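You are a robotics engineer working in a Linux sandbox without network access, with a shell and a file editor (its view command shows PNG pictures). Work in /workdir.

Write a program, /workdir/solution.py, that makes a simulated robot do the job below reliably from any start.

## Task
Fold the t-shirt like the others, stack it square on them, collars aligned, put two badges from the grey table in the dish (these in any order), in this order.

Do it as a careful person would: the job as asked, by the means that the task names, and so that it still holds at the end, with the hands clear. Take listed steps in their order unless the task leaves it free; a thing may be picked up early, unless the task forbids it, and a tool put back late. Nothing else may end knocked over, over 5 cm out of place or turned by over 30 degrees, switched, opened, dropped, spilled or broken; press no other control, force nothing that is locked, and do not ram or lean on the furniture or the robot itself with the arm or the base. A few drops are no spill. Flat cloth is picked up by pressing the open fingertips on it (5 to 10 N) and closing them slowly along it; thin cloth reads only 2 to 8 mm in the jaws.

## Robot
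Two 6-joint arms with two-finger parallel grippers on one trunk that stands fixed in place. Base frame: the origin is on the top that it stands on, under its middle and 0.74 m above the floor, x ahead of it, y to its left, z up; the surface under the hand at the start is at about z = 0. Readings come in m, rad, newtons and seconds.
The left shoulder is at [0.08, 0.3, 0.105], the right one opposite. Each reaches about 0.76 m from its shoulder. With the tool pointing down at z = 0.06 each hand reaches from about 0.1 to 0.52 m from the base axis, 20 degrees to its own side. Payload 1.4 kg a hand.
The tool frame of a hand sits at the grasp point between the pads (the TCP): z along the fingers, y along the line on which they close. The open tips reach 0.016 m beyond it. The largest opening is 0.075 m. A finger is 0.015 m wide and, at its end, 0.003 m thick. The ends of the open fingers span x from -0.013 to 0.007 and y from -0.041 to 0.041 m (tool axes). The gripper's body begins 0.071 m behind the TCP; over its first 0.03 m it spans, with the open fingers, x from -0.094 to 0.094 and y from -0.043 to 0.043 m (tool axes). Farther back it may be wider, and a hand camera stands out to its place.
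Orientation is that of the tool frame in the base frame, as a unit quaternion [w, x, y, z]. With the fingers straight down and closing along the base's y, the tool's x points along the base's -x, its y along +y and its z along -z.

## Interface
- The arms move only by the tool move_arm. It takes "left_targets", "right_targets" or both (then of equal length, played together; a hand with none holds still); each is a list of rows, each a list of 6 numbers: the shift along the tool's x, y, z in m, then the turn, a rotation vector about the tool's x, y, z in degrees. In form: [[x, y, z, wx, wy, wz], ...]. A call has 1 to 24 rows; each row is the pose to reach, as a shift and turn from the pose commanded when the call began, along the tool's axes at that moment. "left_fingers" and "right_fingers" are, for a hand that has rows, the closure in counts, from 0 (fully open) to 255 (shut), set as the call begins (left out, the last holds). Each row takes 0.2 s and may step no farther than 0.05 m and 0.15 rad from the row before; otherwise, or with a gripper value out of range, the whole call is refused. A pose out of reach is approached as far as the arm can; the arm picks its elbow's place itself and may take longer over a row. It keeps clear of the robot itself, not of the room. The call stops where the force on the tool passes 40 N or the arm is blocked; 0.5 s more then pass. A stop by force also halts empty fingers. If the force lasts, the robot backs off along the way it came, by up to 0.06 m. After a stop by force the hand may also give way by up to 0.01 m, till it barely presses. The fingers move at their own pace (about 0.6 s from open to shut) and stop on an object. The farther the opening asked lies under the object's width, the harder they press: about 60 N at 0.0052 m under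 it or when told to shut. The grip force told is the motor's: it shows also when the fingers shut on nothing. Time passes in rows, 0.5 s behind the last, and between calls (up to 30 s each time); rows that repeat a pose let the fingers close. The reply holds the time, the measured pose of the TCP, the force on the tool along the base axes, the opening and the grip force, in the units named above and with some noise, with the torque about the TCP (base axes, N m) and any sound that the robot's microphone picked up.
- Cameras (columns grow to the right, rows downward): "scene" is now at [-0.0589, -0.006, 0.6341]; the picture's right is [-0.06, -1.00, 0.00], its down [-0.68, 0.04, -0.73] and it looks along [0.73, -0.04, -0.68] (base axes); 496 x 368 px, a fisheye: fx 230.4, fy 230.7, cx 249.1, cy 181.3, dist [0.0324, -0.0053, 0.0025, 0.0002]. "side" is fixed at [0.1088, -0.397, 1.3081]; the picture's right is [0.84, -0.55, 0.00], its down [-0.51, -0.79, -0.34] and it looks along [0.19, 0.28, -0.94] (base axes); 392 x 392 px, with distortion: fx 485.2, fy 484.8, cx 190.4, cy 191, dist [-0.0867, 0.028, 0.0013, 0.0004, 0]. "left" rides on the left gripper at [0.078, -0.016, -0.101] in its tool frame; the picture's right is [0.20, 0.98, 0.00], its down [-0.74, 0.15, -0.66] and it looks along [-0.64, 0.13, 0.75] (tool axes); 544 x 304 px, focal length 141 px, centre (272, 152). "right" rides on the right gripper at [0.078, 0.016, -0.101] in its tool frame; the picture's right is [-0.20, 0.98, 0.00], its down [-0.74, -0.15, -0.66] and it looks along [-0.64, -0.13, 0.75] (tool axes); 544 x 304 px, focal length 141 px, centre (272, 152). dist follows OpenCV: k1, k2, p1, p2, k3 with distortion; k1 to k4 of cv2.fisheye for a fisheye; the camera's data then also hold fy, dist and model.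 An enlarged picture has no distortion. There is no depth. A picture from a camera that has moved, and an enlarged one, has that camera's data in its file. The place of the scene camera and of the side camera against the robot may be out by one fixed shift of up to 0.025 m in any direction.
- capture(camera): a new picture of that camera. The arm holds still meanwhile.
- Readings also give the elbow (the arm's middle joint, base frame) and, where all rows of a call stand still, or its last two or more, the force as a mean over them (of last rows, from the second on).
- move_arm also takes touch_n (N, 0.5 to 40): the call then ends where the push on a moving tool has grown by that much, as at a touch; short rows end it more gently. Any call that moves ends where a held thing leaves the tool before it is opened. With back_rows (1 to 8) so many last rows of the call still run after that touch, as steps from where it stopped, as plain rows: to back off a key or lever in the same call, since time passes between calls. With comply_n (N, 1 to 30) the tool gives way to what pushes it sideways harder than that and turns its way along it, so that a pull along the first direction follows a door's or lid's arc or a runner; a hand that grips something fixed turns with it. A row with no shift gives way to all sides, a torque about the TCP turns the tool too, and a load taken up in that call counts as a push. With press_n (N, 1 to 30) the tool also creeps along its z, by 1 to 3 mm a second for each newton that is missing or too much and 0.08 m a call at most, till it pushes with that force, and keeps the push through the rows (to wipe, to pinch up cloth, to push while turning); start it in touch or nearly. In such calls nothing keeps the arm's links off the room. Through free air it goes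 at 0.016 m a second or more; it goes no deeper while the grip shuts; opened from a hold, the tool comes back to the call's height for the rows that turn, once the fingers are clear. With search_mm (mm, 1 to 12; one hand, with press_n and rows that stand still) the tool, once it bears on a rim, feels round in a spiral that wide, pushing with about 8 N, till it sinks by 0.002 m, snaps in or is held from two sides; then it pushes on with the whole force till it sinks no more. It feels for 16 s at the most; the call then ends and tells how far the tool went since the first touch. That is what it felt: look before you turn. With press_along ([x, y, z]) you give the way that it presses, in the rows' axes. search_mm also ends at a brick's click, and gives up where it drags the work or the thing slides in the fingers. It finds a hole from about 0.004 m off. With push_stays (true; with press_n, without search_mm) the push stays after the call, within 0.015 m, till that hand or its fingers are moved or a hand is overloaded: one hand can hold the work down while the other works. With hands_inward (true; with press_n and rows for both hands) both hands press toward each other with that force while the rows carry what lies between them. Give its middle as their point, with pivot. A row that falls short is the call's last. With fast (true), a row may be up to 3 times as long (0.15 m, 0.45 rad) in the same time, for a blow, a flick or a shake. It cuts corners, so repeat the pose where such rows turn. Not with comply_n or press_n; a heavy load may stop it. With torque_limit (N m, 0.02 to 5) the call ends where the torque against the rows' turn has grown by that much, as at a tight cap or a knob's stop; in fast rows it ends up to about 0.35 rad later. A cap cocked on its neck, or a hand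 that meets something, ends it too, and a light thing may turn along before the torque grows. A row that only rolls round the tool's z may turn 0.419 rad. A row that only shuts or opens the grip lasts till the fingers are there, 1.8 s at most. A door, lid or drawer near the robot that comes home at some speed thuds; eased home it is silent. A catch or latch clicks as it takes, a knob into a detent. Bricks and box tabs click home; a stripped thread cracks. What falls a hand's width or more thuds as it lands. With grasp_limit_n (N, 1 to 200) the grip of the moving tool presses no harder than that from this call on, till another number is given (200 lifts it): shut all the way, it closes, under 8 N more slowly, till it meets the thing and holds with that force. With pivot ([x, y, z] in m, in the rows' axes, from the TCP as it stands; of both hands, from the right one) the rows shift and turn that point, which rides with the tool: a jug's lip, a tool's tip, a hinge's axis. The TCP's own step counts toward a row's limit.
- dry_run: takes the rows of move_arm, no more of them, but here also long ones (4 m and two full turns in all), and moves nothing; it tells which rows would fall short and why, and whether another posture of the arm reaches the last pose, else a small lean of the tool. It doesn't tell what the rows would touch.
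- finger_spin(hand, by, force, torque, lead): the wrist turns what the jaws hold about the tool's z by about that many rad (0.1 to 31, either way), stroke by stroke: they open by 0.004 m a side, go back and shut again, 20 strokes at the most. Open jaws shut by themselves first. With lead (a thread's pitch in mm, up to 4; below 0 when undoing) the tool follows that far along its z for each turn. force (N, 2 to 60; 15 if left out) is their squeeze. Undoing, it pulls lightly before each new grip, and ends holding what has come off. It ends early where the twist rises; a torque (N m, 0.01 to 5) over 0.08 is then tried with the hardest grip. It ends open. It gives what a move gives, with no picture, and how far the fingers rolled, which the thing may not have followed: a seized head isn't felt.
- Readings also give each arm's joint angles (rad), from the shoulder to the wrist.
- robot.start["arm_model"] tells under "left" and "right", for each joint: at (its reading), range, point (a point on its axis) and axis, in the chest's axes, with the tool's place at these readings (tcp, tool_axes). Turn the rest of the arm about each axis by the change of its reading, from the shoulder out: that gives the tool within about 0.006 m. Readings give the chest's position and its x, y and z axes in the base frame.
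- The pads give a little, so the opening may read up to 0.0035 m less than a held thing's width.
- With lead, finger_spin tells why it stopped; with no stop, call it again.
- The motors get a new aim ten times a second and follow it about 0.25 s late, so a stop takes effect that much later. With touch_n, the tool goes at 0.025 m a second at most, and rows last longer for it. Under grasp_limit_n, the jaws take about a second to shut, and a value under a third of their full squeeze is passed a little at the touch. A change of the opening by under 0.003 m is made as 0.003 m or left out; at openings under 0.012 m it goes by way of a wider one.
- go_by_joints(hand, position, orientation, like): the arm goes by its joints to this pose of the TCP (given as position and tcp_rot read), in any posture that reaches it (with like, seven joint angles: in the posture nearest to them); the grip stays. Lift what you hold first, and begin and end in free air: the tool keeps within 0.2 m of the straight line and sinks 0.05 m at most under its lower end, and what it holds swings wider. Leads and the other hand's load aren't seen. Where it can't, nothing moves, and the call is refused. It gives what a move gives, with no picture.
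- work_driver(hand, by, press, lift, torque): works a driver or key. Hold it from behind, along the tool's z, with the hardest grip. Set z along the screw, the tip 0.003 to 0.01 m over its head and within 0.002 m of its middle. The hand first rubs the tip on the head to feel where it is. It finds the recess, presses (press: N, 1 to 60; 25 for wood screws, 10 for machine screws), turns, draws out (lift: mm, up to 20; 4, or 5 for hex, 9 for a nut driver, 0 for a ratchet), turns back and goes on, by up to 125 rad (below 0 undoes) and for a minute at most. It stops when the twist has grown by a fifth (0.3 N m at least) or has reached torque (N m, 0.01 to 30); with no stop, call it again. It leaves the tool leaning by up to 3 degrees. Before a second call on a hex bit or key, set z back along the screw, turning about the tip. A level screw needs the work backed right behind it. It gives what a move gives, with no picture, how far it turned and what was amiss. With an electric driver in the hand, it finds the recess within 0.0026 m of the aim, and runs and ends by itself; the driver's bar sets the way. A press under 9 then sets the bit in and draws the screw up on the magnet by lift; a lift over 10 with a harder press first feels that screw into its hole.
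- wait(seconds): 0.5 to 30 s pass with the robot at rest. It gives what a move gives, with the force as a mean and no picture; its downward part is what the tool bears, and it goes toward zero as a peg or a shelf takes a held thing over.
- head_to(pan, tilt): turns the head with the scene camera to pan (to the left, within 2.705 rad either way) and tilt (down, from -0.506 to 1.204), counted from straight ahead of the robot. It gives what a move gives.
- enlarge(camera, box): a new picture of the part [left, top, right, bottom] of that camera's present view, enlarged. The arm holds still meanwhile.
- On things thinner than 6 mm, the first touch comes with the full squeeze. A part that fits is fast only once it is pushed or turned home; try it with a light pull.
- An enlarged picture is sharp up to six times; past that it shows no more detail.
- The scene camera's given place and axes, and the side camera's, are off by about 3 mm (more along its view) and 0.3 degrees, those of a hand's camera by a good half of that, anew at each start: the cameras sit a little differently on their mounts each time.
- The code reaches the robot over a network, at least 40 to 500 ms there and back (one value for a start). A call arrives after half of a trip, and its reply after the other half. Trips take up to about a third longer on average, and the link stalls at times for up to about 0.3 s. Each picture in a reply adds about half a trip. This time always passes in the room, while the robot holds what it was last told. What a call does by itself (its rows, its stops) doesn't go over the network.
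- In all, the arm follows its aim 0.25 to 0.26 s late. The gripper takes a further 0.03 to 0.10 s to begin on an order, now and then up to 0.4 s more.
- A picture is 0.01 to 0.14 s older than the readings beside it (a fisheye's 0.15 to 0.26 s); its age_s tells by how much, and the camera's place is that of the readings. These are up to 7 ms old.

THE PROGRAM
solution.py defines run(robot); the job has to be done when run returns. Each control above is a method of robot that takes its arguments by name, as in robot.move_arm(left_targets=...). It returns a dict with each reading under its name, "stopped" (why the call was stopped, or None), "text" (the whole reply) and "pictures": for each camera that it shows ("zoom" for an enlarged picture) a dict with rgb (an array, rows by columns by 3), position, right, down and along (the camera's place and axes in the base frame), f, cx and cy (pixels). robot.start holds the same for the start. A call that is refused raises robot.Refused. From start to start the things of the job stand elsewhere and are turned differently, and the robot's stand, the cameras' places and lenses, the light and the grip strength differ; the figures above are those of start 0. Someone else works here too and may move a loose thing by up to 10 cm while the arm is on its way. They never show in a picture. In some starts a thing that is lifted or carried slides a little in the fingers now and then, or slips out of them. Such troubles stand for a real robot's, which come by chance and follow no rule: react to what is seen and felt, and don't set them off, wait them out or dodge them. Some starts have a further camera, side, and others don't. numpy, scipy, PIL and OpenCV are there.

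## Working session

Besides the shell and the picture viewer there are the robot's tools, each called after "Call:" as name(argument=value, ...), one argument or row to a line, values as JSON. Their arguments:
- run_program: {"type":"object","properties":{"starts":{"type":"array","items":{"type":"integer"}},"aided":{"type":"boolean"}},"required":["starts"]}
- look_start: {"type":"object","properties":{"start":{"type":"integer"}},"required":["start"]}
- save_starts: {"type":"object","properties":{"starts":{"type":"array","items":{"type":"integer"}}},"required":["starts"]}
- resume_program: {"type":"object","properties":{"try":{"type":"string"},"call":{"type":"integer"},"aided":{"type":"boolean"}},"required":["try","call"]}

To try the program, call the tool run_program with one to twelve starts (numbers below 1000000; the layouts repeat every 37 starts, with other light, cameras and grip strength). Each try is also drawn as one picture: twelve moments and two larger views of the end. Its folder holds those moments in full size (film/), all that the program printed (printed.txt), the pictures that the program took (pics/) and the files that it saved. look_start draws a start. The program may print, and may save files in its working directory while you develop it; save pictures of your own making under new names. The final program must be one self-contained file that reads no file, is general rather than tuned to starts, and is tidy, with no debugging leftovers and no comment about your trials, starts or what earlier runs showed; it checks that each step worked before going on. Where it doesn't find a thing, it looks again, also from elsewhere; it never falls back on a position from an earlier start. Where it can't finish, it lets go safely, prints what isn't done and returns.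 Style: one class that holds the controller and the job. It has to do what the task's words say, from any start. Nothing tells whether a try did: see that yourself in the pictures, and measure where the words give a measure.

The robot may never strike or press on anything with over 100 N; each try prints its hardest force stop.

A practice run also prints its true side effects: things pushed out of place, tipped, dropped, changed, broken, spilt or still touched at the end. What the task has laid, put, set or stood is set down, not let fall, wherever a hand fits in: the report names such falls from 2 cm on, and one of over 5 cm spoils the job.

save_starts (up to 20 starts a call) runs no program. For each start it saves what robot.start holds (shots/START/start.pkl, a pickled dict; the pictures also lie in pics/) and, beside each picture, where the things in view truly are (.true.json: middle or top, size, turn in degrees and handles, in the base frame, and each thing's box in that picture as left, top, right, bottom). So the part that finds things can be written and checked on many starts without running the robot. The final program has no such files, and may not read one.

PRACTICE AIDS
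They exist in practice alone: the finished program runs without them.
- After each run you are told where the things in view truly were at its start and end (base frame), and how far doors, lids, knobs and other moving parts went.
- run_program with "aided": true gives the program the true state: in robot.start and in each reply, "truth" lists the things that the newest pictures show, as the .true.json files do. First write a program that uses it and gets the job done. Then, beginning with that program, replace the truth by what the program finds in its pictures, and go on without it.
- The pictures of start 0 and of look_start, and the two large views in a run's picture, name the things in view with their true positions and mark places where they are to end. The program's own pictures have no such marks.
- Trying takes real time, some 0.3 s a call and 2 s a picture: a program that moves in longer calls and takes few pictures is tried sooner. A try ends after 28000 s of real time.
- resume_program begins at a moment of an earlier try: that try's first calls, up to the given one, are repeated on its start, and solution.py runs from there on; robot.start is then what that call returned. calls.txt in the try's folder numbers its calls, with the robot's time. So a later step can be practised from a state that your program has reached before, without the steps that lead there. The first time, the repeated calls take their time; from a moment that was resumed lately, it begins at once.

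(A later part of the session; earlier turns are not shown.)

```bash
cd /workdir; ls src; wc -l src/*.py; cat src/build.sh; cat src/x4.py; for s in 27 12 4 25 13 9; do echo == $s; grep -E "arm|by hand|lowered" runs/060_start$s/log.txt | head -12 | cut -c1-200; done
```

```text
a_head.py
b_motion.py
build.sh
c_vision.py
d_things.py
dev_tail.py
e_pile.py
f_cloth.py
g_unfold.py
h_fold.py
x1.py
x2.py
x3.py
x4.py
x5.py
x6.py
x7.py
x8.py
x9.py
x_survey.py
xr.py
   439 src/a_head.py
   325 src/b_motion.py
   141 src/c_vision.py
   195 src/d_things.py
    35 src/dev_tail.py
   139 src/e_pile.py
    89 src/f_cloth.py
   338 src/g_unfold.py
   225 src/h_fold.py
     8 src/x1.py
    18 src/x2.py
     5 src/x3.py
     3 src/x4.py
    14 src/x5.py
    14 src/x6.py
     5 src/x7.py
    34 src/x8.py
    47 src/x9.py
    19 src/x_survey.py
    11 src/xr.py
  2104 total
#!/bin/bash
# build.sh experiment  -> development solution.py
cd /workdir/src; cat a_head.py b_motion.py $(ls [c-h]_*.py 2>/dev/null) dev_tail.py $1 > /workdir/solution.py; python3 -m py_compile /workdir/solution.py
def run(robot):
    c=Dev(robot);c.rounds=13;c.tries=1
    c.work();c.note("done",c.things(),c.slabs(),c.shirt());c.side()
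== 27
[   32|   44| 40] arm left 4 [0.004, -0.003, -0.003, 0.028, -0.013, 0.025] 2.109
[   32|   44| 40] arm right 4 [0.013, 0.003, -0.014, 0.128, -0.026, -0.034] 11.7
[   80|  110| 79] by hand [-0.003, -0.002, 0.035] 1.0
[   84|  114| 80] lowered [-0.024, 0.015, 0.002]
[   87|  116| 81] lowered [-0.001, 0.0, -0.002]
[   92|  126| 84] by hand [0.0, -0.006, -0.041] 1.0
[   95|  130| 85] lowered [-0.001, 0.001, 0.001]
[  113|  156|101] by hand [0.007, -0.001, -0.099] 1.0
[  117|  158|102] lowered [0.002, -0.0, 0.005]
[  123|  169|105] by hand [0.001, -0.007, 0.033] 0.975
[  126|  172|106] lowered [-0.002, 0.0, 0.002]
== 12
[   34|   46| 40] arm left 4 [-0.012, 0.006, -0.013, 0.051, 0.048, 0.022] 8.537
[   34|   46| 40] arm right 4 [-0.003, -0.013, 0.007, 0.094, -0.015, -0.006] 4.689
[   46|   63| 50] by hand [0.006, -0.0, -0.061] 1.0
[   50|   66| 51] lowered [0.001, 0.0, 0.002]
[   57|   77| 54] lowered [-0.001, -0.001, 0.0]
[   70|   97| 70] by hand [0.006, 0.001, 0.049] 0.9
[   73|  100| 71] lowered [-0.001, 0.0, 0.002]
[   80|  112| 74] by hand [-0.007, -0.011, -0.004] 0.8
[   83|  116| 75] lowered [-0.001, -0.002, 0.002]
[   93|  131| 85] by hand [-0.006, -0.002, -0.053] 1.0
[   97|  134| 86] lowered [-0.004, 0.002, 0.005]
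[  104|  146| 89] by hand [0.001, -0.01, -0.006] 0.85
== 4
[   27|   39| 40] arm left 4 [-0.007, -0.007, -0.003, 0.012, 0.059, 0.052] 4.383
[   27|   39| 40] arm right 4 [-0.0, 0.001, -0.011, -0.052, 0.021, 0.108] 6.719
[   43|   61| 52] by hand [0.004, 0.002, -0.009] 1.0
[   46|   64| 53] lowered [-0.001, -0.0, 0.001]
[   52|   74| 56] lowered [-0.001, 0.001, 0.001]
[   60|   85| 65] by hand [-0.001, -0.002, 0.039] 1.0
[   64|   88| 66] lowered [0.002, 0.001, -0.001]
[   71|   99| 69] lowered [0.001, -0.0, 0.003]
[   80|  112| 79] by hand [-0.0, -0.008, 0.098] 0.975
[   84|  115| 80] lowered [0.001, -0.001, -0.001]
[   92|  129| 83] lowered [-0.001, -0.002, 0.002]
[   99|  142| 95] by hand [0.002, 0.005, -0.009] 1.0
== 25
[   45|   56| 40] arm left 4 [0.006, -0.005, -0.001, 0.002, -0.012, -0.041] 4.475
[   45|   57| 40] arm right 4 [0.003, -0.01, -0.004, 0.02, -0.02, -0.082] 8.342
[   67|   82| 52] by hand [0.002, -0.005, -0.021] 1.0
[   71|   85| 53] lowered [-0.002, -0.002, 0.003]
[   78|   96| 56] lowered [-0.002, 0.002, 0.001]
[   89|  110| 65] by hand [-0.0, -0.003, 0.065] 1.0
[   93|  113| 66] lowered [-0.001, -0.001, -0.0]
[  100|  124| 69] lowered [-0.0, -0.0, 0.001]
[  112|  140| 78] by hand [0.002, 0.002, -0.027] 1.0
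[  116|  144| 79] lowered [-0.001, 0.001, -0.002]
[  126|  160| 82] lowered [0.001, 0.0, 0.002]
[  139|  178| 94] by hand [0.004, -0.001, 0.032] 1.0
== 13
[   28|   38| 40] arm left 4 [-0.01, 0.011, -0.026, 0.077, 0.026, 0.007] 12.779
[   28|   38| 40] arm right 4 [0.006, -0.002, -0.004, 0.009, -0.032, 0.033] 7.862
[   44|   60| 52] by hand [0.001, -0.001, -0.024] 1.0
[   47|   63| 53] lowered [-0.002, -0.0, 0.001]
[   54|   74| 56] lowered [0.001, -0.001, -0.0]
[   64|   87| 66] by hand [0.004, -0.001, -0.057] 0.85
[   67|   90| 67] lowered [-0.0, -0.001, 0.002]
[   75|  101| 70] lowered [-0.002, 0.0, 0.003]
[   95|  127| 90] by hand [-0.001, -0.003, 0.242] 0.7
[   99|  130| 91] lowered [0.0, -0.004, -0.002]
[  106|  141| 94] lowered [0.0, -0.0, 0.002]
[  113|  154|106] by hand [-0.002, 0.004, 0.04] 0.9
== 9
[   30|   41| 40] arm left 4 [-0.009, 0.0, -0.001, 0.04, 0.043, -0.017] 4.472
[   30|   41| 40] arm right 4 [-0.0, 0.001, -0.009, -0.031, -0.012, 0.036] 1.595
[   51|   77| 67] by hand [0.005, 0.002, -0.071] 1.0
[   54|   80| 68] lowered [-0.001, 0.001, -0.001]
[   60|   91| 71] by hand [-0.005, -0.0, 0.011] 0.8
[   62|   95| 72] lowered [0.0, 0.001, 0.001]
[   74|  111| 85] by hand [-0.007, 0.004, 0.011] 1.0
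[   77|  114| 86] lowered [0.0, 0.001, -0.0]
[   82|  121| 89] by hand [-0.004, -0.001, 0.009] 0.975
[   84|  125| 90] lowered [0.001, 0.002, 0.002]
```

```bash
cd /workdir; cat src/a_head.py src/b_motion.py
```

```text
"""Fold a t-shirt, stack it on the pile of folded ones and put two badges in the dish.

All planning is done in a frame in which the pile lies on the robot's left; where it lies on
the right, readings, pictures and commands are mirrored on their way in and out.
"""
import contextlib
import itertools

import cv2
import numpy as np
from scipy import ndimage, optimize
from scipy.spatial.transform import Rotation

HANDS = ("left", "right")
OTHER = {"left": "right", "right": "left"}
SIDE = {"left": 1.0, "right": -1.0}
X, Y, Z = np.eye(3)
DOWN = np.diag([-1.0, 1.0, -1.0])

# The arms: joint ranges without the fixed joint, the fingers' widest opening, and the links.
JOINT_LOW = np.array([-2.5, -1.536, 0.035, -1.536, 0.035, -2.059])
JOINT_HIGH = np.array([2.5, 2.059, 3.054, 1.536, 3.107, 2.059])
FULL_OPENING = 0.075
SHOULDER, UPPER_ARM, FOREARM, WRIST_LINK, ELBOW_STRAIGHT = np.array([0.02, 0.105]), 0.264, 0.2523, 0.0738, 0.2403
WRIST_TO_TCP = np.array([0.044, 0.0, 0.1665])
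HOME = np.array([0.34, 0.0, 0.131])     # from an arm's base: where its readings are true, with the tool pointing down
JOINT_DOUBT = np.array([0.006, 0.015, 0.02, 0.06, 0.04, 0.07])   # by how much the joints' readings may be out
# Balls (x, y, z in the tool's axes, radius) round the half-open fingers, the camera, the gripper and the wrist.
HAND_BULK = np.array([[0, 0.02, 0, 0.015], [0, -0.02, 0, 0.015], [0, 0.022, -0.04, 0.02], [0, -0.022, -0.04, 0.02],
                      [0.078, 0, -0.101, 0.03], [-0.05, 0, -0.09, 0.044], [-0.044, 0, -0.1665, 0.04],
                      [-0.044, 0, -0.24, 0.085], [-0.08, 0.029, -0.085, 0.016], [-0.08, -0.029, -0.085, 0.016]])
ROW_TIME, BRISK = 0.2, 0.225    # the highest speed at which rows need not be fast ones

# Pictures are redrawn as maps of the table on this grid of x (rows) and y (columns).
CELL = 0.002
MAP_X = np.arange(0.70, -0.12, -CELL)
MAP_Y = np.arange(0.85, -0.85, -CELL)
GRID = np.stack(np.meshgrid(MAP_X, MAP_Y, indexing="ij"), -1)
HEAD_TILT = 0.85
# The four bolt holes at the inner end of the left arm's foot plate, and poses from which its hand camera sees
# them (radius, azimuth, height, pitch, lean, roll).
PLATE_HOLES = np.array([[x, y, 0.0] for x in (0.04, 0.08) for y in (0.209, 0.249)])
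PLATE_VIEWS = ((0.31, -0.17, 0.19, 0.23, -0.1, 1.68), (0.3, -0.66, 0.17, 0.62, -0.67, 1.82),
               (0.28, -0.85, 0.29, 0.57, 0.0, 1.66), (0.25, -1.05, 0.2, 0.4, -0.2, -1.6))

# Length, width and height of the rigid things.
TABLE_LENGTH = 1.195
PILE = (0.206, 0.173, 0.062)
DISH = (0.13, 0.11, 0.03)
BADGE = (0.054, 0.034, 0.016)

# Where the hands wait (radius, azimuth, height, pitch), to leave other parts of the table in view.
FRONT, ASIDE, ACROSS = (0.28, 0.12, 0.18, 0.2), (0.28, 0.9, 0.18, 0.2), (0.48, -1.0, 0.17, 0.7)
BEHIND = (0.28, 1.5, 0.18, 0.2)
WORK_WIDTH = 0.58               # of the strip of table that unfolding the shirt takes
PILE_MARGIN = 0.011             # by how much the pile's bulk passes the outline that it shows
PACKAGE_HEIGHT = 0.018          # of the folded shirt
TIPS = 0.024                    # height of the TCP when the open fingertips are about to touch

# The flat shirt's outline: from the hem's middle toward the collar, and across.
HALF_SHIRT = np.array([[0, 0.157], [0.235, 0.157], [0.238, 0.19], [0.322, 0.25], [0.42, 0.046]])
SHIRT = np.r_[HALF_SHIRT, [[0.408, 0]], HALF_SHIRT[::-1] * [1, -1]]
HEM_SPAN = 0.28                 # between the hands when they hold the hem taut
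# How the hem is laid down sideways: x, y and height of its middle, its turn, and the hands' pitch.
SIDEWAYS = ((0.4, -0.1, 0.44, 0.5, 0.9), (0.35, -0.16, 0.32, 0.9, 0.8), (0.34, -0.15, 0.18, 1.15, 0.7),
            (0.33, -0.075, 0.08, 1.45, 0.7), (0.33, -0.025, 0.036, 1.62, 0.7))

# The pile is slid in strokes that are planned over a lattice of poses (x, y, yaw).
STROKE_STEP = 0.02
LATTICE_SHAPE, LATTICE_ORIGIN, LATTICE_PITCH = (34, 47, 48), (-0.04, -0.08, 0.0), (0.02, 0.02, np.pi / 24)
LATTICE = np.indices(LATTICE_SHAPE).reshape(3, -1).T * LATTICE_PITCH + LATTICE_ORIGIN
#CONSTANTS


def unit(vector):
    vector = np.asarray(vector, float)
    return vector / max(np.linalg.norm(vector), 1e-9)


def wrap(angle):
    return (angle + np.pi) % (2 * np.pi) - np.pi


def about(axis, angle):
    """Rotation matrix (or matrices) about an axis."""
    cross, angle = np.cross(np.eye(3), unit(axis)), np.asarray(angle)[..., None, None]
    return np.eye(3) + np.sin(angle) * cross + (1 - np.cos(angle)) * (cross @ cross)


def heading(angle):
    return np.array([np.cos(angle), np.sin(angle), 0.0])


def bearing(vector):
    return np.arctan2(vector[1], vector[0])


def at_height(point, z):
    return np.array([point[0], point[1], z], float)


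def distance(a, b):
    """Distance between two points, seen from above."""
    return float(np.hypot(a[0] - b[0], a[1] - b[1]))


def compose(pose, step):
    """Poses (x, y, yaw) reached by steps that are told in the poses' own frames."""
    cos, sin = np.cos(pose[..., 2]), np.sin(pose[..., 2])
    return np.stack([pose[..., 0] + cos * step[..., 0] - sin * step[..., 1],
                     pose[..., 1] + sin * step[..., 0] + cos * step[..., 1], pose[..., 2] + step[..., 2]], -1)


def lattice_cells(poses):
    return (poses - LATTICE_ORIGIN) / LATTICE_PITCH


def lattice_index(poses):
    """Which of the lattice's poses lie nearest."""
    nearest = np.moveaxis(np.round(lattice_cells(poses)).astype(int), -1, 0)
    return np.ravel_multi_index(nearest, LATTICE_SHAPE, mode=("clip", "clip", "wrap"))


def arm_angles(point, rotation):
    """Joint angles for tool poses that are told from the arm's base, and how far the elbow is bent."""
    wrist = point - rotation @ WRIST_TO_TCP
    radius = np.hypot(wrist[..., 0], wrist[..., 1])
    azimuth = np.arctan2(wrist[..., 1], wrist[..., 0])
    local = about(Z, -azimuth) @ rotation
    pitch = np.arctan2(local[..., 0, 2], -local[..., 2, 2])
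    out = radius - SHOULDER[0] - WRIST_LINK * np.sin(pitch)
    up = wrist[..., 2] - SHOULDER[1] + WRIST_LINK * np.cos(pitch)
    cosine = (out ** 2 + up ** 2 - UPPER_ARM ** 2 - FOREARM ** 2) / (2 * UPPER_ARM * FOREARM)
    bend = np.arccos(np.clip(cosine, -1, 1))
    shoulder = np.arctan2(out, up) - np.arctan2(FOREARM * np.sin(bend), UPPER_ARM + FOREARM * np.cos(bend))
    elbow = bend + ELBOW_STRAIGHT
    axis = local[..., 0, :] * np.cos(pitch)[..., None] + local[..., 2, :] * np.sin(pitch)[..., None]
    angles = np.stack([azimuth, shoulder, elbow, np.pi - pitch - shoulder - elbow,
                       np.pi / 2 + np.arcsin(np.clip(local[..., 1, 2], -1, 1)), np.arctan2(axis[..., 1], -axis[..., 0])], -1)
    return angles, np.where(cosine < 1, bend, 1 - cosine)


def tool_pose(angles):
    """The tool's pose at these joint angles, told from the arm's base."""
    azimuth, shoulder, elbow, wrist, lean, roll = angles
    links = np.array([shoulder, shoulder + elbow - ELBOW_STRAIGHT, shoulder + elbow + wrist])
    out, up = SHOULDER + np.array([np.sin(links), np.cos(links)]) @ [UPPER_ARM, FOREARM, WRIST_LINK]
    rotation = about(Z, azimuth) @ about(Y, links[2] - np.pi) @ about(X, lean - np.pi / 2) @ about(Z, -roll) @ DOWN
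    return out * heading(azimuth) + up * Z + rotation @ WRIST_TO_TCP, rotation


def displaced(point, rotation, offsets):
    """Where a tool pose, told from the arm's base, goes when the joints turn by these offsets."""
    angles = arm_angles(point, rotation)[0]
    before, after = tool_pose(angles), tool_pose(angles + offsets)
    return point + after[0] - before[0], after[1] @ before[1].T @ rotation


def home_shift(offsets):
    """The shift that keeps the readings true at the home pose in spite of these offsets of the joints."""
    return HOME - displaced(HOME, DOWN, offsets)[0]


def bulk(point, rotation):
    """The middles of the balls round a hand."""
    return point[..., None, :] + HAND_BULK[:, :3] @ np.swapaxes(rotation, -1, -2)


def project(picture, points):
    """Pixel coordinates of points in a pinhole or fisheye picture."""
    rays = np.asarray(points, float) - picture["position"]
    x, y, z = (rays @ picture[axis] for axis in ("right", "down", "along"))
    if picture.get("model") == "fisheye":
        radius = np.maximum(np.hypot(x, y), 1e-9)
        angle = np.arctan2(radius, z)
        scale = angle * np.polyval([*picture["dist"][3::-1], 1.0], angle ** 2) / radius
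    else:
        scale = 1 / np.maximum(z, 1e-3)
    return np.stack([x * scale * picture["f"] + picture["cx"],
                     y * scale * picture.get("fy", picture["f"]) + picture["cy"]], -1)


def carried(picture, start, end):
    """The picture with its camera moved as a hand is moved from one pose to another."""
    turn = end[1] @ start[1].T
    axes = {axis: turn @ picture[axis] for axis in ("right", "down", "along")}
    return {**picture, **axes, "position": end[0] + turn @ (picture["position"] - start[0])}


def sample(picture, points):
    """The picture's colours at a grid of points; black where it does not show them."""
    pixels = project(picture, points).astype(np.float32) - 0.5
    return cv2.remap(picture["rgb"], pixels[..., 0], pixels[..., 1], cv2.INTER_LINEAR).astype(np.float32)


def level(z):
    """The map's grid as points at this height."""
    return np.dstack([GRID, np.full(GRID.shape[:2], z)])


def cells(points):
    """Map coordinates (column, row) of points."""
    points = np.asarray(points, float)
    return np.stack([MAP_Y[0] - points[..., 1], MAP_X[0] - points[..., 0]], -1) / CELL


def filled(points):
    """Map mask of the convex hull of points."""
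    mask = np.zeros(GRID.shape[:2], np.uint8)
    cv2.fillConvexPoly(mask, cv2.convexHull(np.round(cells(points)).astype(np.int32)), 1)
    return mask > 0


def disc(radius):
    size = 2 * int(round(radius / CELL)) + 1
    return cv2.getStructuringElement(cv2.MORPH_ELLIPSE, (size, size))


def morph(mask, operation, radius):
    return cv2.morphologyEx(mask.astype(np.uint8), operation, disc(radius)) > 0


def blobs(mask):
    """The connected parts of a mask, largest first."""
    count, labels, stats, _ = cv2.connectedComponentsWithStats(mask.astype(np.uint8))
    return [labels == 1 + k for k in np.argsort(-stats[1:, cv2.CC_STAT_AREA])[:min(count - 1, 12)]]


def rectangle(centre, yaw, length, width):
    """Corners of a level rectangle whose length lies along the yaw."""
    along, across = heading(yaw) * length / 2, heading(yaw + np.pi / 2) * width / 2
    return at_height(centre, 0) + np.array([along + across, along - across, -along - across, across - along])


def colours(picture, points):
    """Masks of cloth, its print, red and blue at a grid of points, judged against the table's grey."""
    rgb = sample(picture, points)
    plain = (rgb.min(-1) > 0.7 * rgb.max(-1)) & (rgb.min(-1) > 45)
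    grey = np.median(rgb[plain], axis=0) if plain.sum() > 100 else np.full(3, 120.0)
    red, green, blue = np.moveaxis((rgb + 4) / (grey + 4), -1, 0)
    cloth = (blue < 0.6 * green) & (green > 0.2)
    hue = green / red / (np.median((green / red)[cloth]) if cloth.any() else 1)
    inner = morph(morph(cloth, cv2.MORPH_CLOSE, 0.006), cv2.MORPH_ERODE, 0.006)
    lit = red > 0.6 * (np.median(red[cloth]) if cloth.any() else 1)
    stripes, letters = inner & lit & (hue < 0.89), inner & (hue > 1.1) & (blue < 0.85 * green)
    reddish = (red > 1.22 * green) & (red > 1.22 * blue) & (blue > 0.75 * green) & (red > 0.5)
    return {"cloth": cloth, "stripes": stripes, "letters": letters, "print": stripes | letters,
            "red": reddish & morph(reddish & (red * blue > 1.42 * green ** 2), cv2.MORPH_DILATE, 0.035),
            "blue": (blue > 1.4 * red) & (blue > 1.15 * green) & (blue > 0.2)}


def united(views):
    return {name: np.any([view[name] for view in views], axis=0) for name in views[0]}


def solid(mask, radius):
    """The mask with its specks taken out and its cracks and holes filled."""
    return morph(ndimage.binary_fill_holes(morph(mask, cv2.MORPH_CLOSE, radius)), cv2.MORPH_OPEN, 0.004)


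def signed_depth(mask):
    """How far each cell lies inside the mask; negative outside it."""
    inside = mask.astype(np.uint8)
    return CELL * (cv2.distanceTransform(inside, cv2.DIST_L2, 5) - cv2.distanceTransform(1 - inside, cv2.DIST_L2, 5))


def area(mask):
    return mask.sum() * CELL ** 2


def seen_on_table(camera, points):
    """Where raised points appear on a map of the table."""
    return camera + (points - camera) * camera[2] / (camera[2] - points[..., 2:])


def box_shadow(camera, pose, size, margin=0.0):
    """Map mask of what a box at (x, y, yaw) covers, seen from the camera."""
    corners = rectangle(pose, pose[2], size[0] + 2 * margin, size[1] + 2 * margin)
    return filled(np.r_[corners, seen_on_table(camera, corners + size[2] * Z)])


def fit_box(mask, camera, size, seeds):
    """The (x, y, yaw) at which a box's outline follows the mask's best, and the share that does."""
    depth = signed_depth(mask)
    shares = np.linspace(0.14, 0.86, 10)[:, None]
    rounding = 0.009 * (size[2] > DISH[2])

    def misfit(pose):
        corners = rectangle(pose, pose[2], *size[:2])
        outline = []
        for start, end in zip(corners, np.roll(corners, -1, 0)):
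            middle = (start + end) / 2
            faces_camera = (camera - middle) @ (middle - at_height(pose, 0)) > 0
            edge = start + (end - start) * shares
            outline.append(seen_on_table(camera, edge + (rounding if faces_camera else size[2] - rounding) * Z))
        return ndimage.map_coordinates(depth, cells(np.concatenate(outline)).T[::-1], order=1, mode="nearest")

    fits = [optimize.least_squares(misfit, seed, loss="cauchy", f_scale=0.005, x_scale=[1, 1, 10], max_nfev=25)
            for seed in seeds]
    best = min(fits, key=lambda fit: fit.cost)
    return best.x, float(np.mean(np.abs(best.fun) < 0.004 + 0.02 * size[0]))


def fit_badge(points, camera):
    """The (x, y, yaw) of a badge that is as wide in all directions as these points; None if it does not show whole."""
    angles = np.arange(90) * np.pi / 90
    ways = np.c_[np.cos(angles), np.sin(angles)]
    low, high = np.percentile(points @ ways.T, [0, 100], axis=0)
    middle = (low + high) @ ways / len(ways)
    rise, turns = (middle - camera[:2]) * BADGE[2] / camera[2], angles[:, None] - angles
    excess = high - low - np.abs(ways @ rise) - BADGE[0] * np.abs(np.cos(turns)) - BADGE[1] * np.abs(np.sin(turns))
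    return np.r_[middle - rise / 2, angles[np.argmin(excess.std(1))]] if -0.012 < excess.mean() < 0.006 else None


def find_holes(picture, holes):
    """Where a picture puts a foot plate's four bolt holes; None unless all do."""
    steps = np.arange(-0.1, 0.1, 0.001)
    points = holes.mean(0) + steps[:, None, None] * X + steps[:, None] * Y
    shade = cv2.GaussianBlur(np.log(sample(picture, points).mean(-1) + 5), (0, 0), 0.7)
    labels, count = ndimage.label(cv2.morphologyEx(shade, cv2.MORPH_TOPHAT, disc(0.012)) > 0.2)
    spots = np.array([points[labels == label].mean(0) for label in range(1, count + 1) if 12 < np.sum(labels == label) < 90])
< truncated lines 322-500 >
...(hand)[1]

    def gap(self, hand):
        return self.state[self.real(hand) + "_finger_gap"]

    @staticmethod
    def base(hand):
        return np.array([0.06, 0.3 * SIDE[hand], 0.0])

    def azimuth(self, hand, point):
        return bearing(point - self.base(hand))

    def polar(self, hand, radius, azimuth, z):
        return self.base(hand) + radius * heading(azimuth) + z * Z

    def joints(self, hand, point, rotation):
        """Joint readings for tool poses, and how far they stay from the arm's limits."""
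        offsets, shift = self.arm_errors[hand]
        local = point - self.base(hand) - shift
        angles, bend = arm_angles(local, rotation)
        angles = angles - offsets
        margins = (np.minimum(angles - JOINT_LOW, JOINT_HIGH - angles).min(-1),
                   bend - max(offsets[2], 0) - np.interp(point[..., 2], [0.2, 0.4], [0.3, 0.55]),
                   5 * np.linalg.norm((local - rotation @ WRIST_TO_TCP)[..., :2], axis=-1) - 0.25)
        return angles, np.min(np.broadcast_arrays(*margins), axis=0)

    def off_base(self, hand, point, rotation):
        """Whether the wrist and the camera stay clear of the arm's own base."""
        radii = np.linalg.norm((bulk(point, rotation) - self.base(hand))[..., :2], axis=-1)
        return (radii[..., 6] > 0.162) & (radii[..., 4] > 0.1)

    def wall_gap(self, hand, point, rotation):
        """How far the hand, its camera and the elbow stay from a wall behind the table's left end."""
        if hand == "right" or self.table_left is None:
            return 1.0
        azimuth, shoulder = np.moveaxis(self.joints(hand, point, rotation)[0], -1, 0)[:2]
        elbow = self.base(hand)[1] + (0.02 + 0.264 * np.sin(shoulder)) * np.sin(azimuth)
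        parts = bulk(point, rotation)[..., 1] + HAND_BULK[:, 3]
        return self.table_left + 0.008 - np.maximum(parts.max(-1), elbow + 0.06)

    def touches_pile(self, point, rotation):
        balls = bulk(point, rotation)
        beside = np.maximum([box_distance(self.pile, PILE, balls) - PILE_MARGIN, balls[:, 2] - PILE[2]], 0)
        return np.any(np.hypot(*beside) < HAND_BULK[:, 3])

    def reachable(self, hand, point, rotation):
        """The pose, rolled and then tilted in the arm's plane by as little as brings it within reach."""
        point = np.array(point, float)
        roll = self.joints(hand, point, rotation)[0][5]
        rotation = rotation @ about(Z, np.clip(roll, -1.97, 1.97) - roll)
        tilts = np.arange(-0.8, 2.0, 0.02)
        choices = about(heading(self.azimuth(hand, point) - np.pi / 2), tilts) @ rotation
        margin = self.joints(hand, point, choices)[1]
        return point, choices[np.argmin(np.where(margin > 0.06, np.abs(tilts), 10 - margin))]

    def aimed(self, hand, point, pitch=0.0, lean=0.0, roll=0.0):
        """A pose told by the tool's angles against the arm's plane."""
        point = np.array(point, float)
        wrist = Rotation.from_euler("YXZ", [-pitch, lean, roll]).as_matrix()
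        return self.reachable(hand, point, about(Z, self.azimuth(hand, point)) @ wrist @ DOWN)

    def wrist_angles(self, hand, point, rotation):
        local = about(Z, -self.azimuth(hand, point)) @ rotation @ DOWN
        return Rotation.from_matrix(local).as_euler("YXZ") * [-1, 1, 1]

    def gripping(self, hand, point, closing, along=-Z, camera=None):
        """A pose told by the fingers' direction and the line on which they close."""
        point, along = np.array(point, float), unit(along)
        closing = unit(closing - along * (closing @ along))
        choices = [np.c_[np.cross(way, along), way, along] for way in (closing, -closing)]
        if camera is None:
            camera = self.base(hand) - at_height(point, 0)
        return self.reachable(hand, point, max(choices, key=lambda rotation: rotation[:, 0] @ camera))

    # ---------------------------------------------------------------- motion

    def rows(self, paths, speed):
        """Paths of poses, one for each moving hand, cut into rows that are played together."""
        most_turn = 0.28 if speed > BRISK else 0.128
        rows = {hand: [self.pose(hand)] for hand in paths}

        def turn(start, end):
            return Rotation.from_matrix(end[1] @ start[1].T).as_rotvec()

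        def between(start, end, share):
            rotation = Rotation.from_rotvec(turn(start, end) * share).as_matrix() @ start[1]
            return start[0] + (end[0] - start[0]) * share, rotation

        def shares(starts, ends):
            count = max(max(np.linalg.norm(ends[hand][0] - starts[hand][0]) / (speed * ROW_TIME),
                            np.linalg.norm(turn(starts[hand], ends[hand])) / most_turn) for hand in paths)
            count = max(1, int(np.ceil(count - 0.03)))
            return np.arange(1, count + 1) / count

        for goals in zip(*paths.values()):
            starts = {hand: rows[hand][-1] for hand in paths}
            goals = {hand: self.reachable(hand, *goal) for hand, goal in zip(paths, goals)}
            for share in shares(starts, goals):
                last = {hand: rows[hand][-1] for hand in paths}
                step = {hand: self.reachable(hand, *between(starts[hand], goals[hand], share)) for hand in paths}
                for part in shares(last, step):
                    for hand in paths:
                        rows[hand].append(between(last[hand], step[hand], part))
        return {hand: poses[1:] for hand, poses in rows.items()}

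    def targets(self, hand, start, poses):
        """Poses as the shifts and turns that the robot takes, counted from a starting pose."""
        origin, axes = self.as_read(hand, start)
        signs = np.array([1, self.mirror, 1, self.mirror, 1, self.mirror])
        targets, last = [], np.zeros(3)
        for point, rotation in (self.as_read(hand, pose) for pose in poses):
            turn = Rotation.from_matrix(axes.T @ rotation).as_rotvec(degrees=True)
            last = min(turn, turn - 360 * unit(turn), key=lambda choice: np.linalg.norm(choice - last))
            targets.append((signs * np.r_[axes.T @ (point - origin), last]).tolist())
        return targets

    def fingers(self, hands, opening):
        if opening is None:
            return {}
        return {self.real(hand) + "_fingers": int(255 * (1 - opening / FULL_OPENING)) for hand in hands}

    def move(self, paths, speed=0.2, opening=None, skips=3, **options):
        """Play the paths and check that the hands got there. A few rows that fall short are skipped."""
        rows = self.rows(paths, speed)
        for hand in paths:
            if min(self.wall_gap(hand, *pose) for pose in rows[hand]) < min(self.wall_gap(hand, *self.pose(hand)), 0) - 0.005:
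                raise RuntimeError("the arm would come too near the wall")
        starts, count = {hand: self.pose(hand) for hand in paths}, len(rows[next(iter(paths))])
        for first in range(0, count, 24):
            part = {hand: rows[hand][first:first + 24] for hand in paths}
            targets = {self.real(hand) + "_targets": self.targets(hand, starts[hand], part[hand]) for hand in paths}
            stopped = self.call("move_arm", **targets, **options, **self.fingers(paths, opening), fast=speed > BRISK)["stopped"]
            if stopped:
                self.note('stop', *[self.info(hand) for hand in paths])
                raise RuntimeError(f"the arm stopped: {stopped}")
            starts = {hand: part[hand][-1] for hand in paths}
            lags = np.max([self.lags(hand, part[hand]) for hand in paths], axis=0)
            if lags[-1] > 0.03:
                self.note('short', skips, np.argmin(lags), len(lags), *[self.info(hand) for hand in paths], [l for l in self.state['text'].split(chr(10)) if 'short' in l])
                rest = {hand: rows[hand][first + np.argmin(lags) + 1:] for hand in paths}
                if not skips or not all(rest.values()):
                    raise RuntimeError("the arm fell short")
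                self.move(rest, speed, opening, skips - 1, **options)
                return

    def lags(self, hand, poses):
        """How far the hand is from each of these poses."""
        place, axes = self.pose(hand)
        return [max(np.linalg.norm(place - point), 0.06 * np.linalg.norm(axes - rotation)) for point, rotation in poses]

    def stay(self, hands, count, opening=None, **options):
        """Rows that stand still, for the fingers to move or the tool to press."""
        options.update({self.real(hand) + "_targets": [[0.0] * 6] * count for hand in hands})
        return self.call("move_arm", **options, **self.fingers(hands, opening))

    def feasible(self, paths):
        """Whether the arms can follow these paths within their limits, off the wall and well clear of each other."""
        inward = 0.006 * (len(paths) - 1) * Y
        return (all(self.joints(hand, *pose)[1] > 0.03 and self.wall_gap(hand, *pose) > 0
                    for hand in paths for pose in paths[hand])
                and self.clear({hand: [(point - SIDE[hand] * inward, rotation) for point, rotation in path]
                                for hand, path in paths.items()}))

    def clear(self, paths):
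        """Whether the arms can follow these paths without meeting the robot itself."""
        rows = {self.real(hand) + "_targets": self.targets(hand, self.pose(hand), paths[hand]) for hand in paths}
        return "fall short" not in self.call("dry_run", **rows)["text"]

    def route(self, hand, goal, start=None, height=0.13):
        """A way to a pose: up to a safe height, round the arm's base, and down."""
        start = start or self.pose(hand)
        ends = [np.r_[distance(point, self.base(hand)), self.azimuth(hand, point), max(point[2], height),
                      self.wrist_angles(hand, point, rotation)] for point, rotation in (start, goal)]
        path = [self.reachable(hand, at_height(start[0], ends[0][2]), start[1])]
        for share in (0.25, 0.5, 0.75):
            radius, azimuth, z, *angles = ends[0] + (ends[1] - ends[0]) * share
            path.append(self.off_wall(hand, self.aimed(hand, self.polar(hand, max(radius, 0.24), azimuth, z), *angles), 0.025))
        return path + [self.reachable(hand, at_height(goal[0], ends[1][2]), goal[1]), goal]

    def travel(self, goals, speed=0.4, opening=None, height=0.13):
        """Take the hands to their goals: together, or one by one where they would meet."""
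        paths = {hand: self.route(hand, goal, height=height) for hand, goal in goals.items()}
        if any(self.wall_gap(hand, *goal) < 0.03 for hand, goal in goals.items()):
            speed = min(speed, 0.15)
        if len(paths) == 1 or self.clear(paths):
            self.move(paths, speed, opening)
        else:
            for hand in sorted(paths, key=lambda hand: not self.clear({hand: paths[hand]})):
                self.move({hand: paths[hand]}, speed, opening)

    def shifted(self, hand, shift, pose=None):
        point, rotation = pose or self.pose(hand)
        return self.reachable(hand, point + shift, rotation)

    def off_wall(self, hand, pose, gap):
        return self.shifted(hand, min(self.wall_gap(hand, *pose) - gap, 0) * Y, pose)

    def settle(self, hands):
        """Give an arm that is stretched out the time to come to rest."""
        if any(distance(self.position(hand), self.base(hand)) > 0.44 for hand in hands):
            self.call("wait", seconds=1.0)

    def lower(self, hand, pose):
        """Bring a hand down to a pose, stopping at a touch; whether it got there.

        If the joints' friction leaves it beside the pose, it goes up a little and comes down again.
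        """
        if self.position(hand)[2] > pose[0][2] + 0.06:
            self.move({hand: [self.shifted(hand, 0.045 * Z, pose)]}, speed=0.15)
        for rise in 0.0, 0.015, 0.0:
            above = self.shifted(hand, (self.position(hand)[2] - pose[0][2] + rise) * Z, pose)
            with contextlib.suppress(RuntimeError):
                self.move({hand: [above, pose]}, speed=0.04, touch_n=14)
            miss = self.position(hand) - pose[0]
            self.note('lowered', miss)
            if miss[2] < 0.008 and np.hypot(*miss[:2]) < 0.008:
                break
        return miss[2] < 0.008

    def waiting(self, hand, stance):
        radius, azimuth, z, pitch = stance
        return self.aimed(hand, self.polar(hand, radius, azimuth * SIDE[hand], z), pitch)

    def park(self, left=FRONT, right=ASIDE):
        """Both hands to their waiting places."""
        goals = {hand: self.waiting(hand, stance) for hand, stance in zip(HANDS, (left, right))}
        goals = {hand: goal for hand, goal in goals.items() if np.linalg.norm(self.position(hand) - goal[0]) > 0.03}
        if goals:
            self.travel(goals)

    def unlock(self, hand):
        """Bring an arm whose elbow has snapped through back to its usual posture."""
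        if self.state[self.real(hand) + "_joint angles"][3] < 0.35:
            point, rotation = self.waiting(hand, FRONT)
            x, y, z, w = Rotation.from_matrix(self.flip() @ rotation @ self.flip()).as_quat().tolist()
            self.call("go_by_joints", hand=self.real(hand), position=(self.flip() @ point).tolist(),
                      orientation=[w, x, y, z], like=[0.0, 0.0, 0.0, 1.57, 1.34, 1.57, 0.0])

    def placed(self, picture, shift):
        """The picture with its camera corrected and mirrored into the planning frame."""
        axes = {axis: self.flip() @ picture[axis] for axis in ("right", "down", "along")}
        return {**picture, **axes, "position": self.flip() @ (picture["position"] + shift)}

    def scene(self):
        """The head camera's whole view."""
        self.overview = self.call("capture", camera="scene")["pictures"]["scene"]
        return self.placed(self.overview, self.camera_shift)

    def enlarged(self, camera, view, points):
        """An enlarged picture of the part of a camera's view that holds these points."""
        pixels, size = project(view, points), np.array(view["rgb"].shape[1::-1])
        box = np.r_[np.clip(pixels.min(0), 0, size - 8), np.clip(pixels.max(0), 8, size)]
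        return self.call("enlarge", camera=camera, box=[int(edge) for edge in box])["pictures"]["zoom"]

    def close_up(self, points):
        """An enlarged picture by the head camera."""
        return self.placed(self.enlarged("scene", self.placed(self.overview, self.camera_shift), points), self.camera_shift)

    def hand_view(self, hand, points=None):
        """A picture by a hand's camera, enlarged round these points if any are given."""
        name = self.real(hand)
        picture = self.placed(self.call("capture", camera=name)["pictures"][name], 0.0)
        if points is not None:
            picture = self.placed(self.enlarged(name, picture, points), 0.0)
        return carried(picture, self.reading(hand), self.pose(hand))
```

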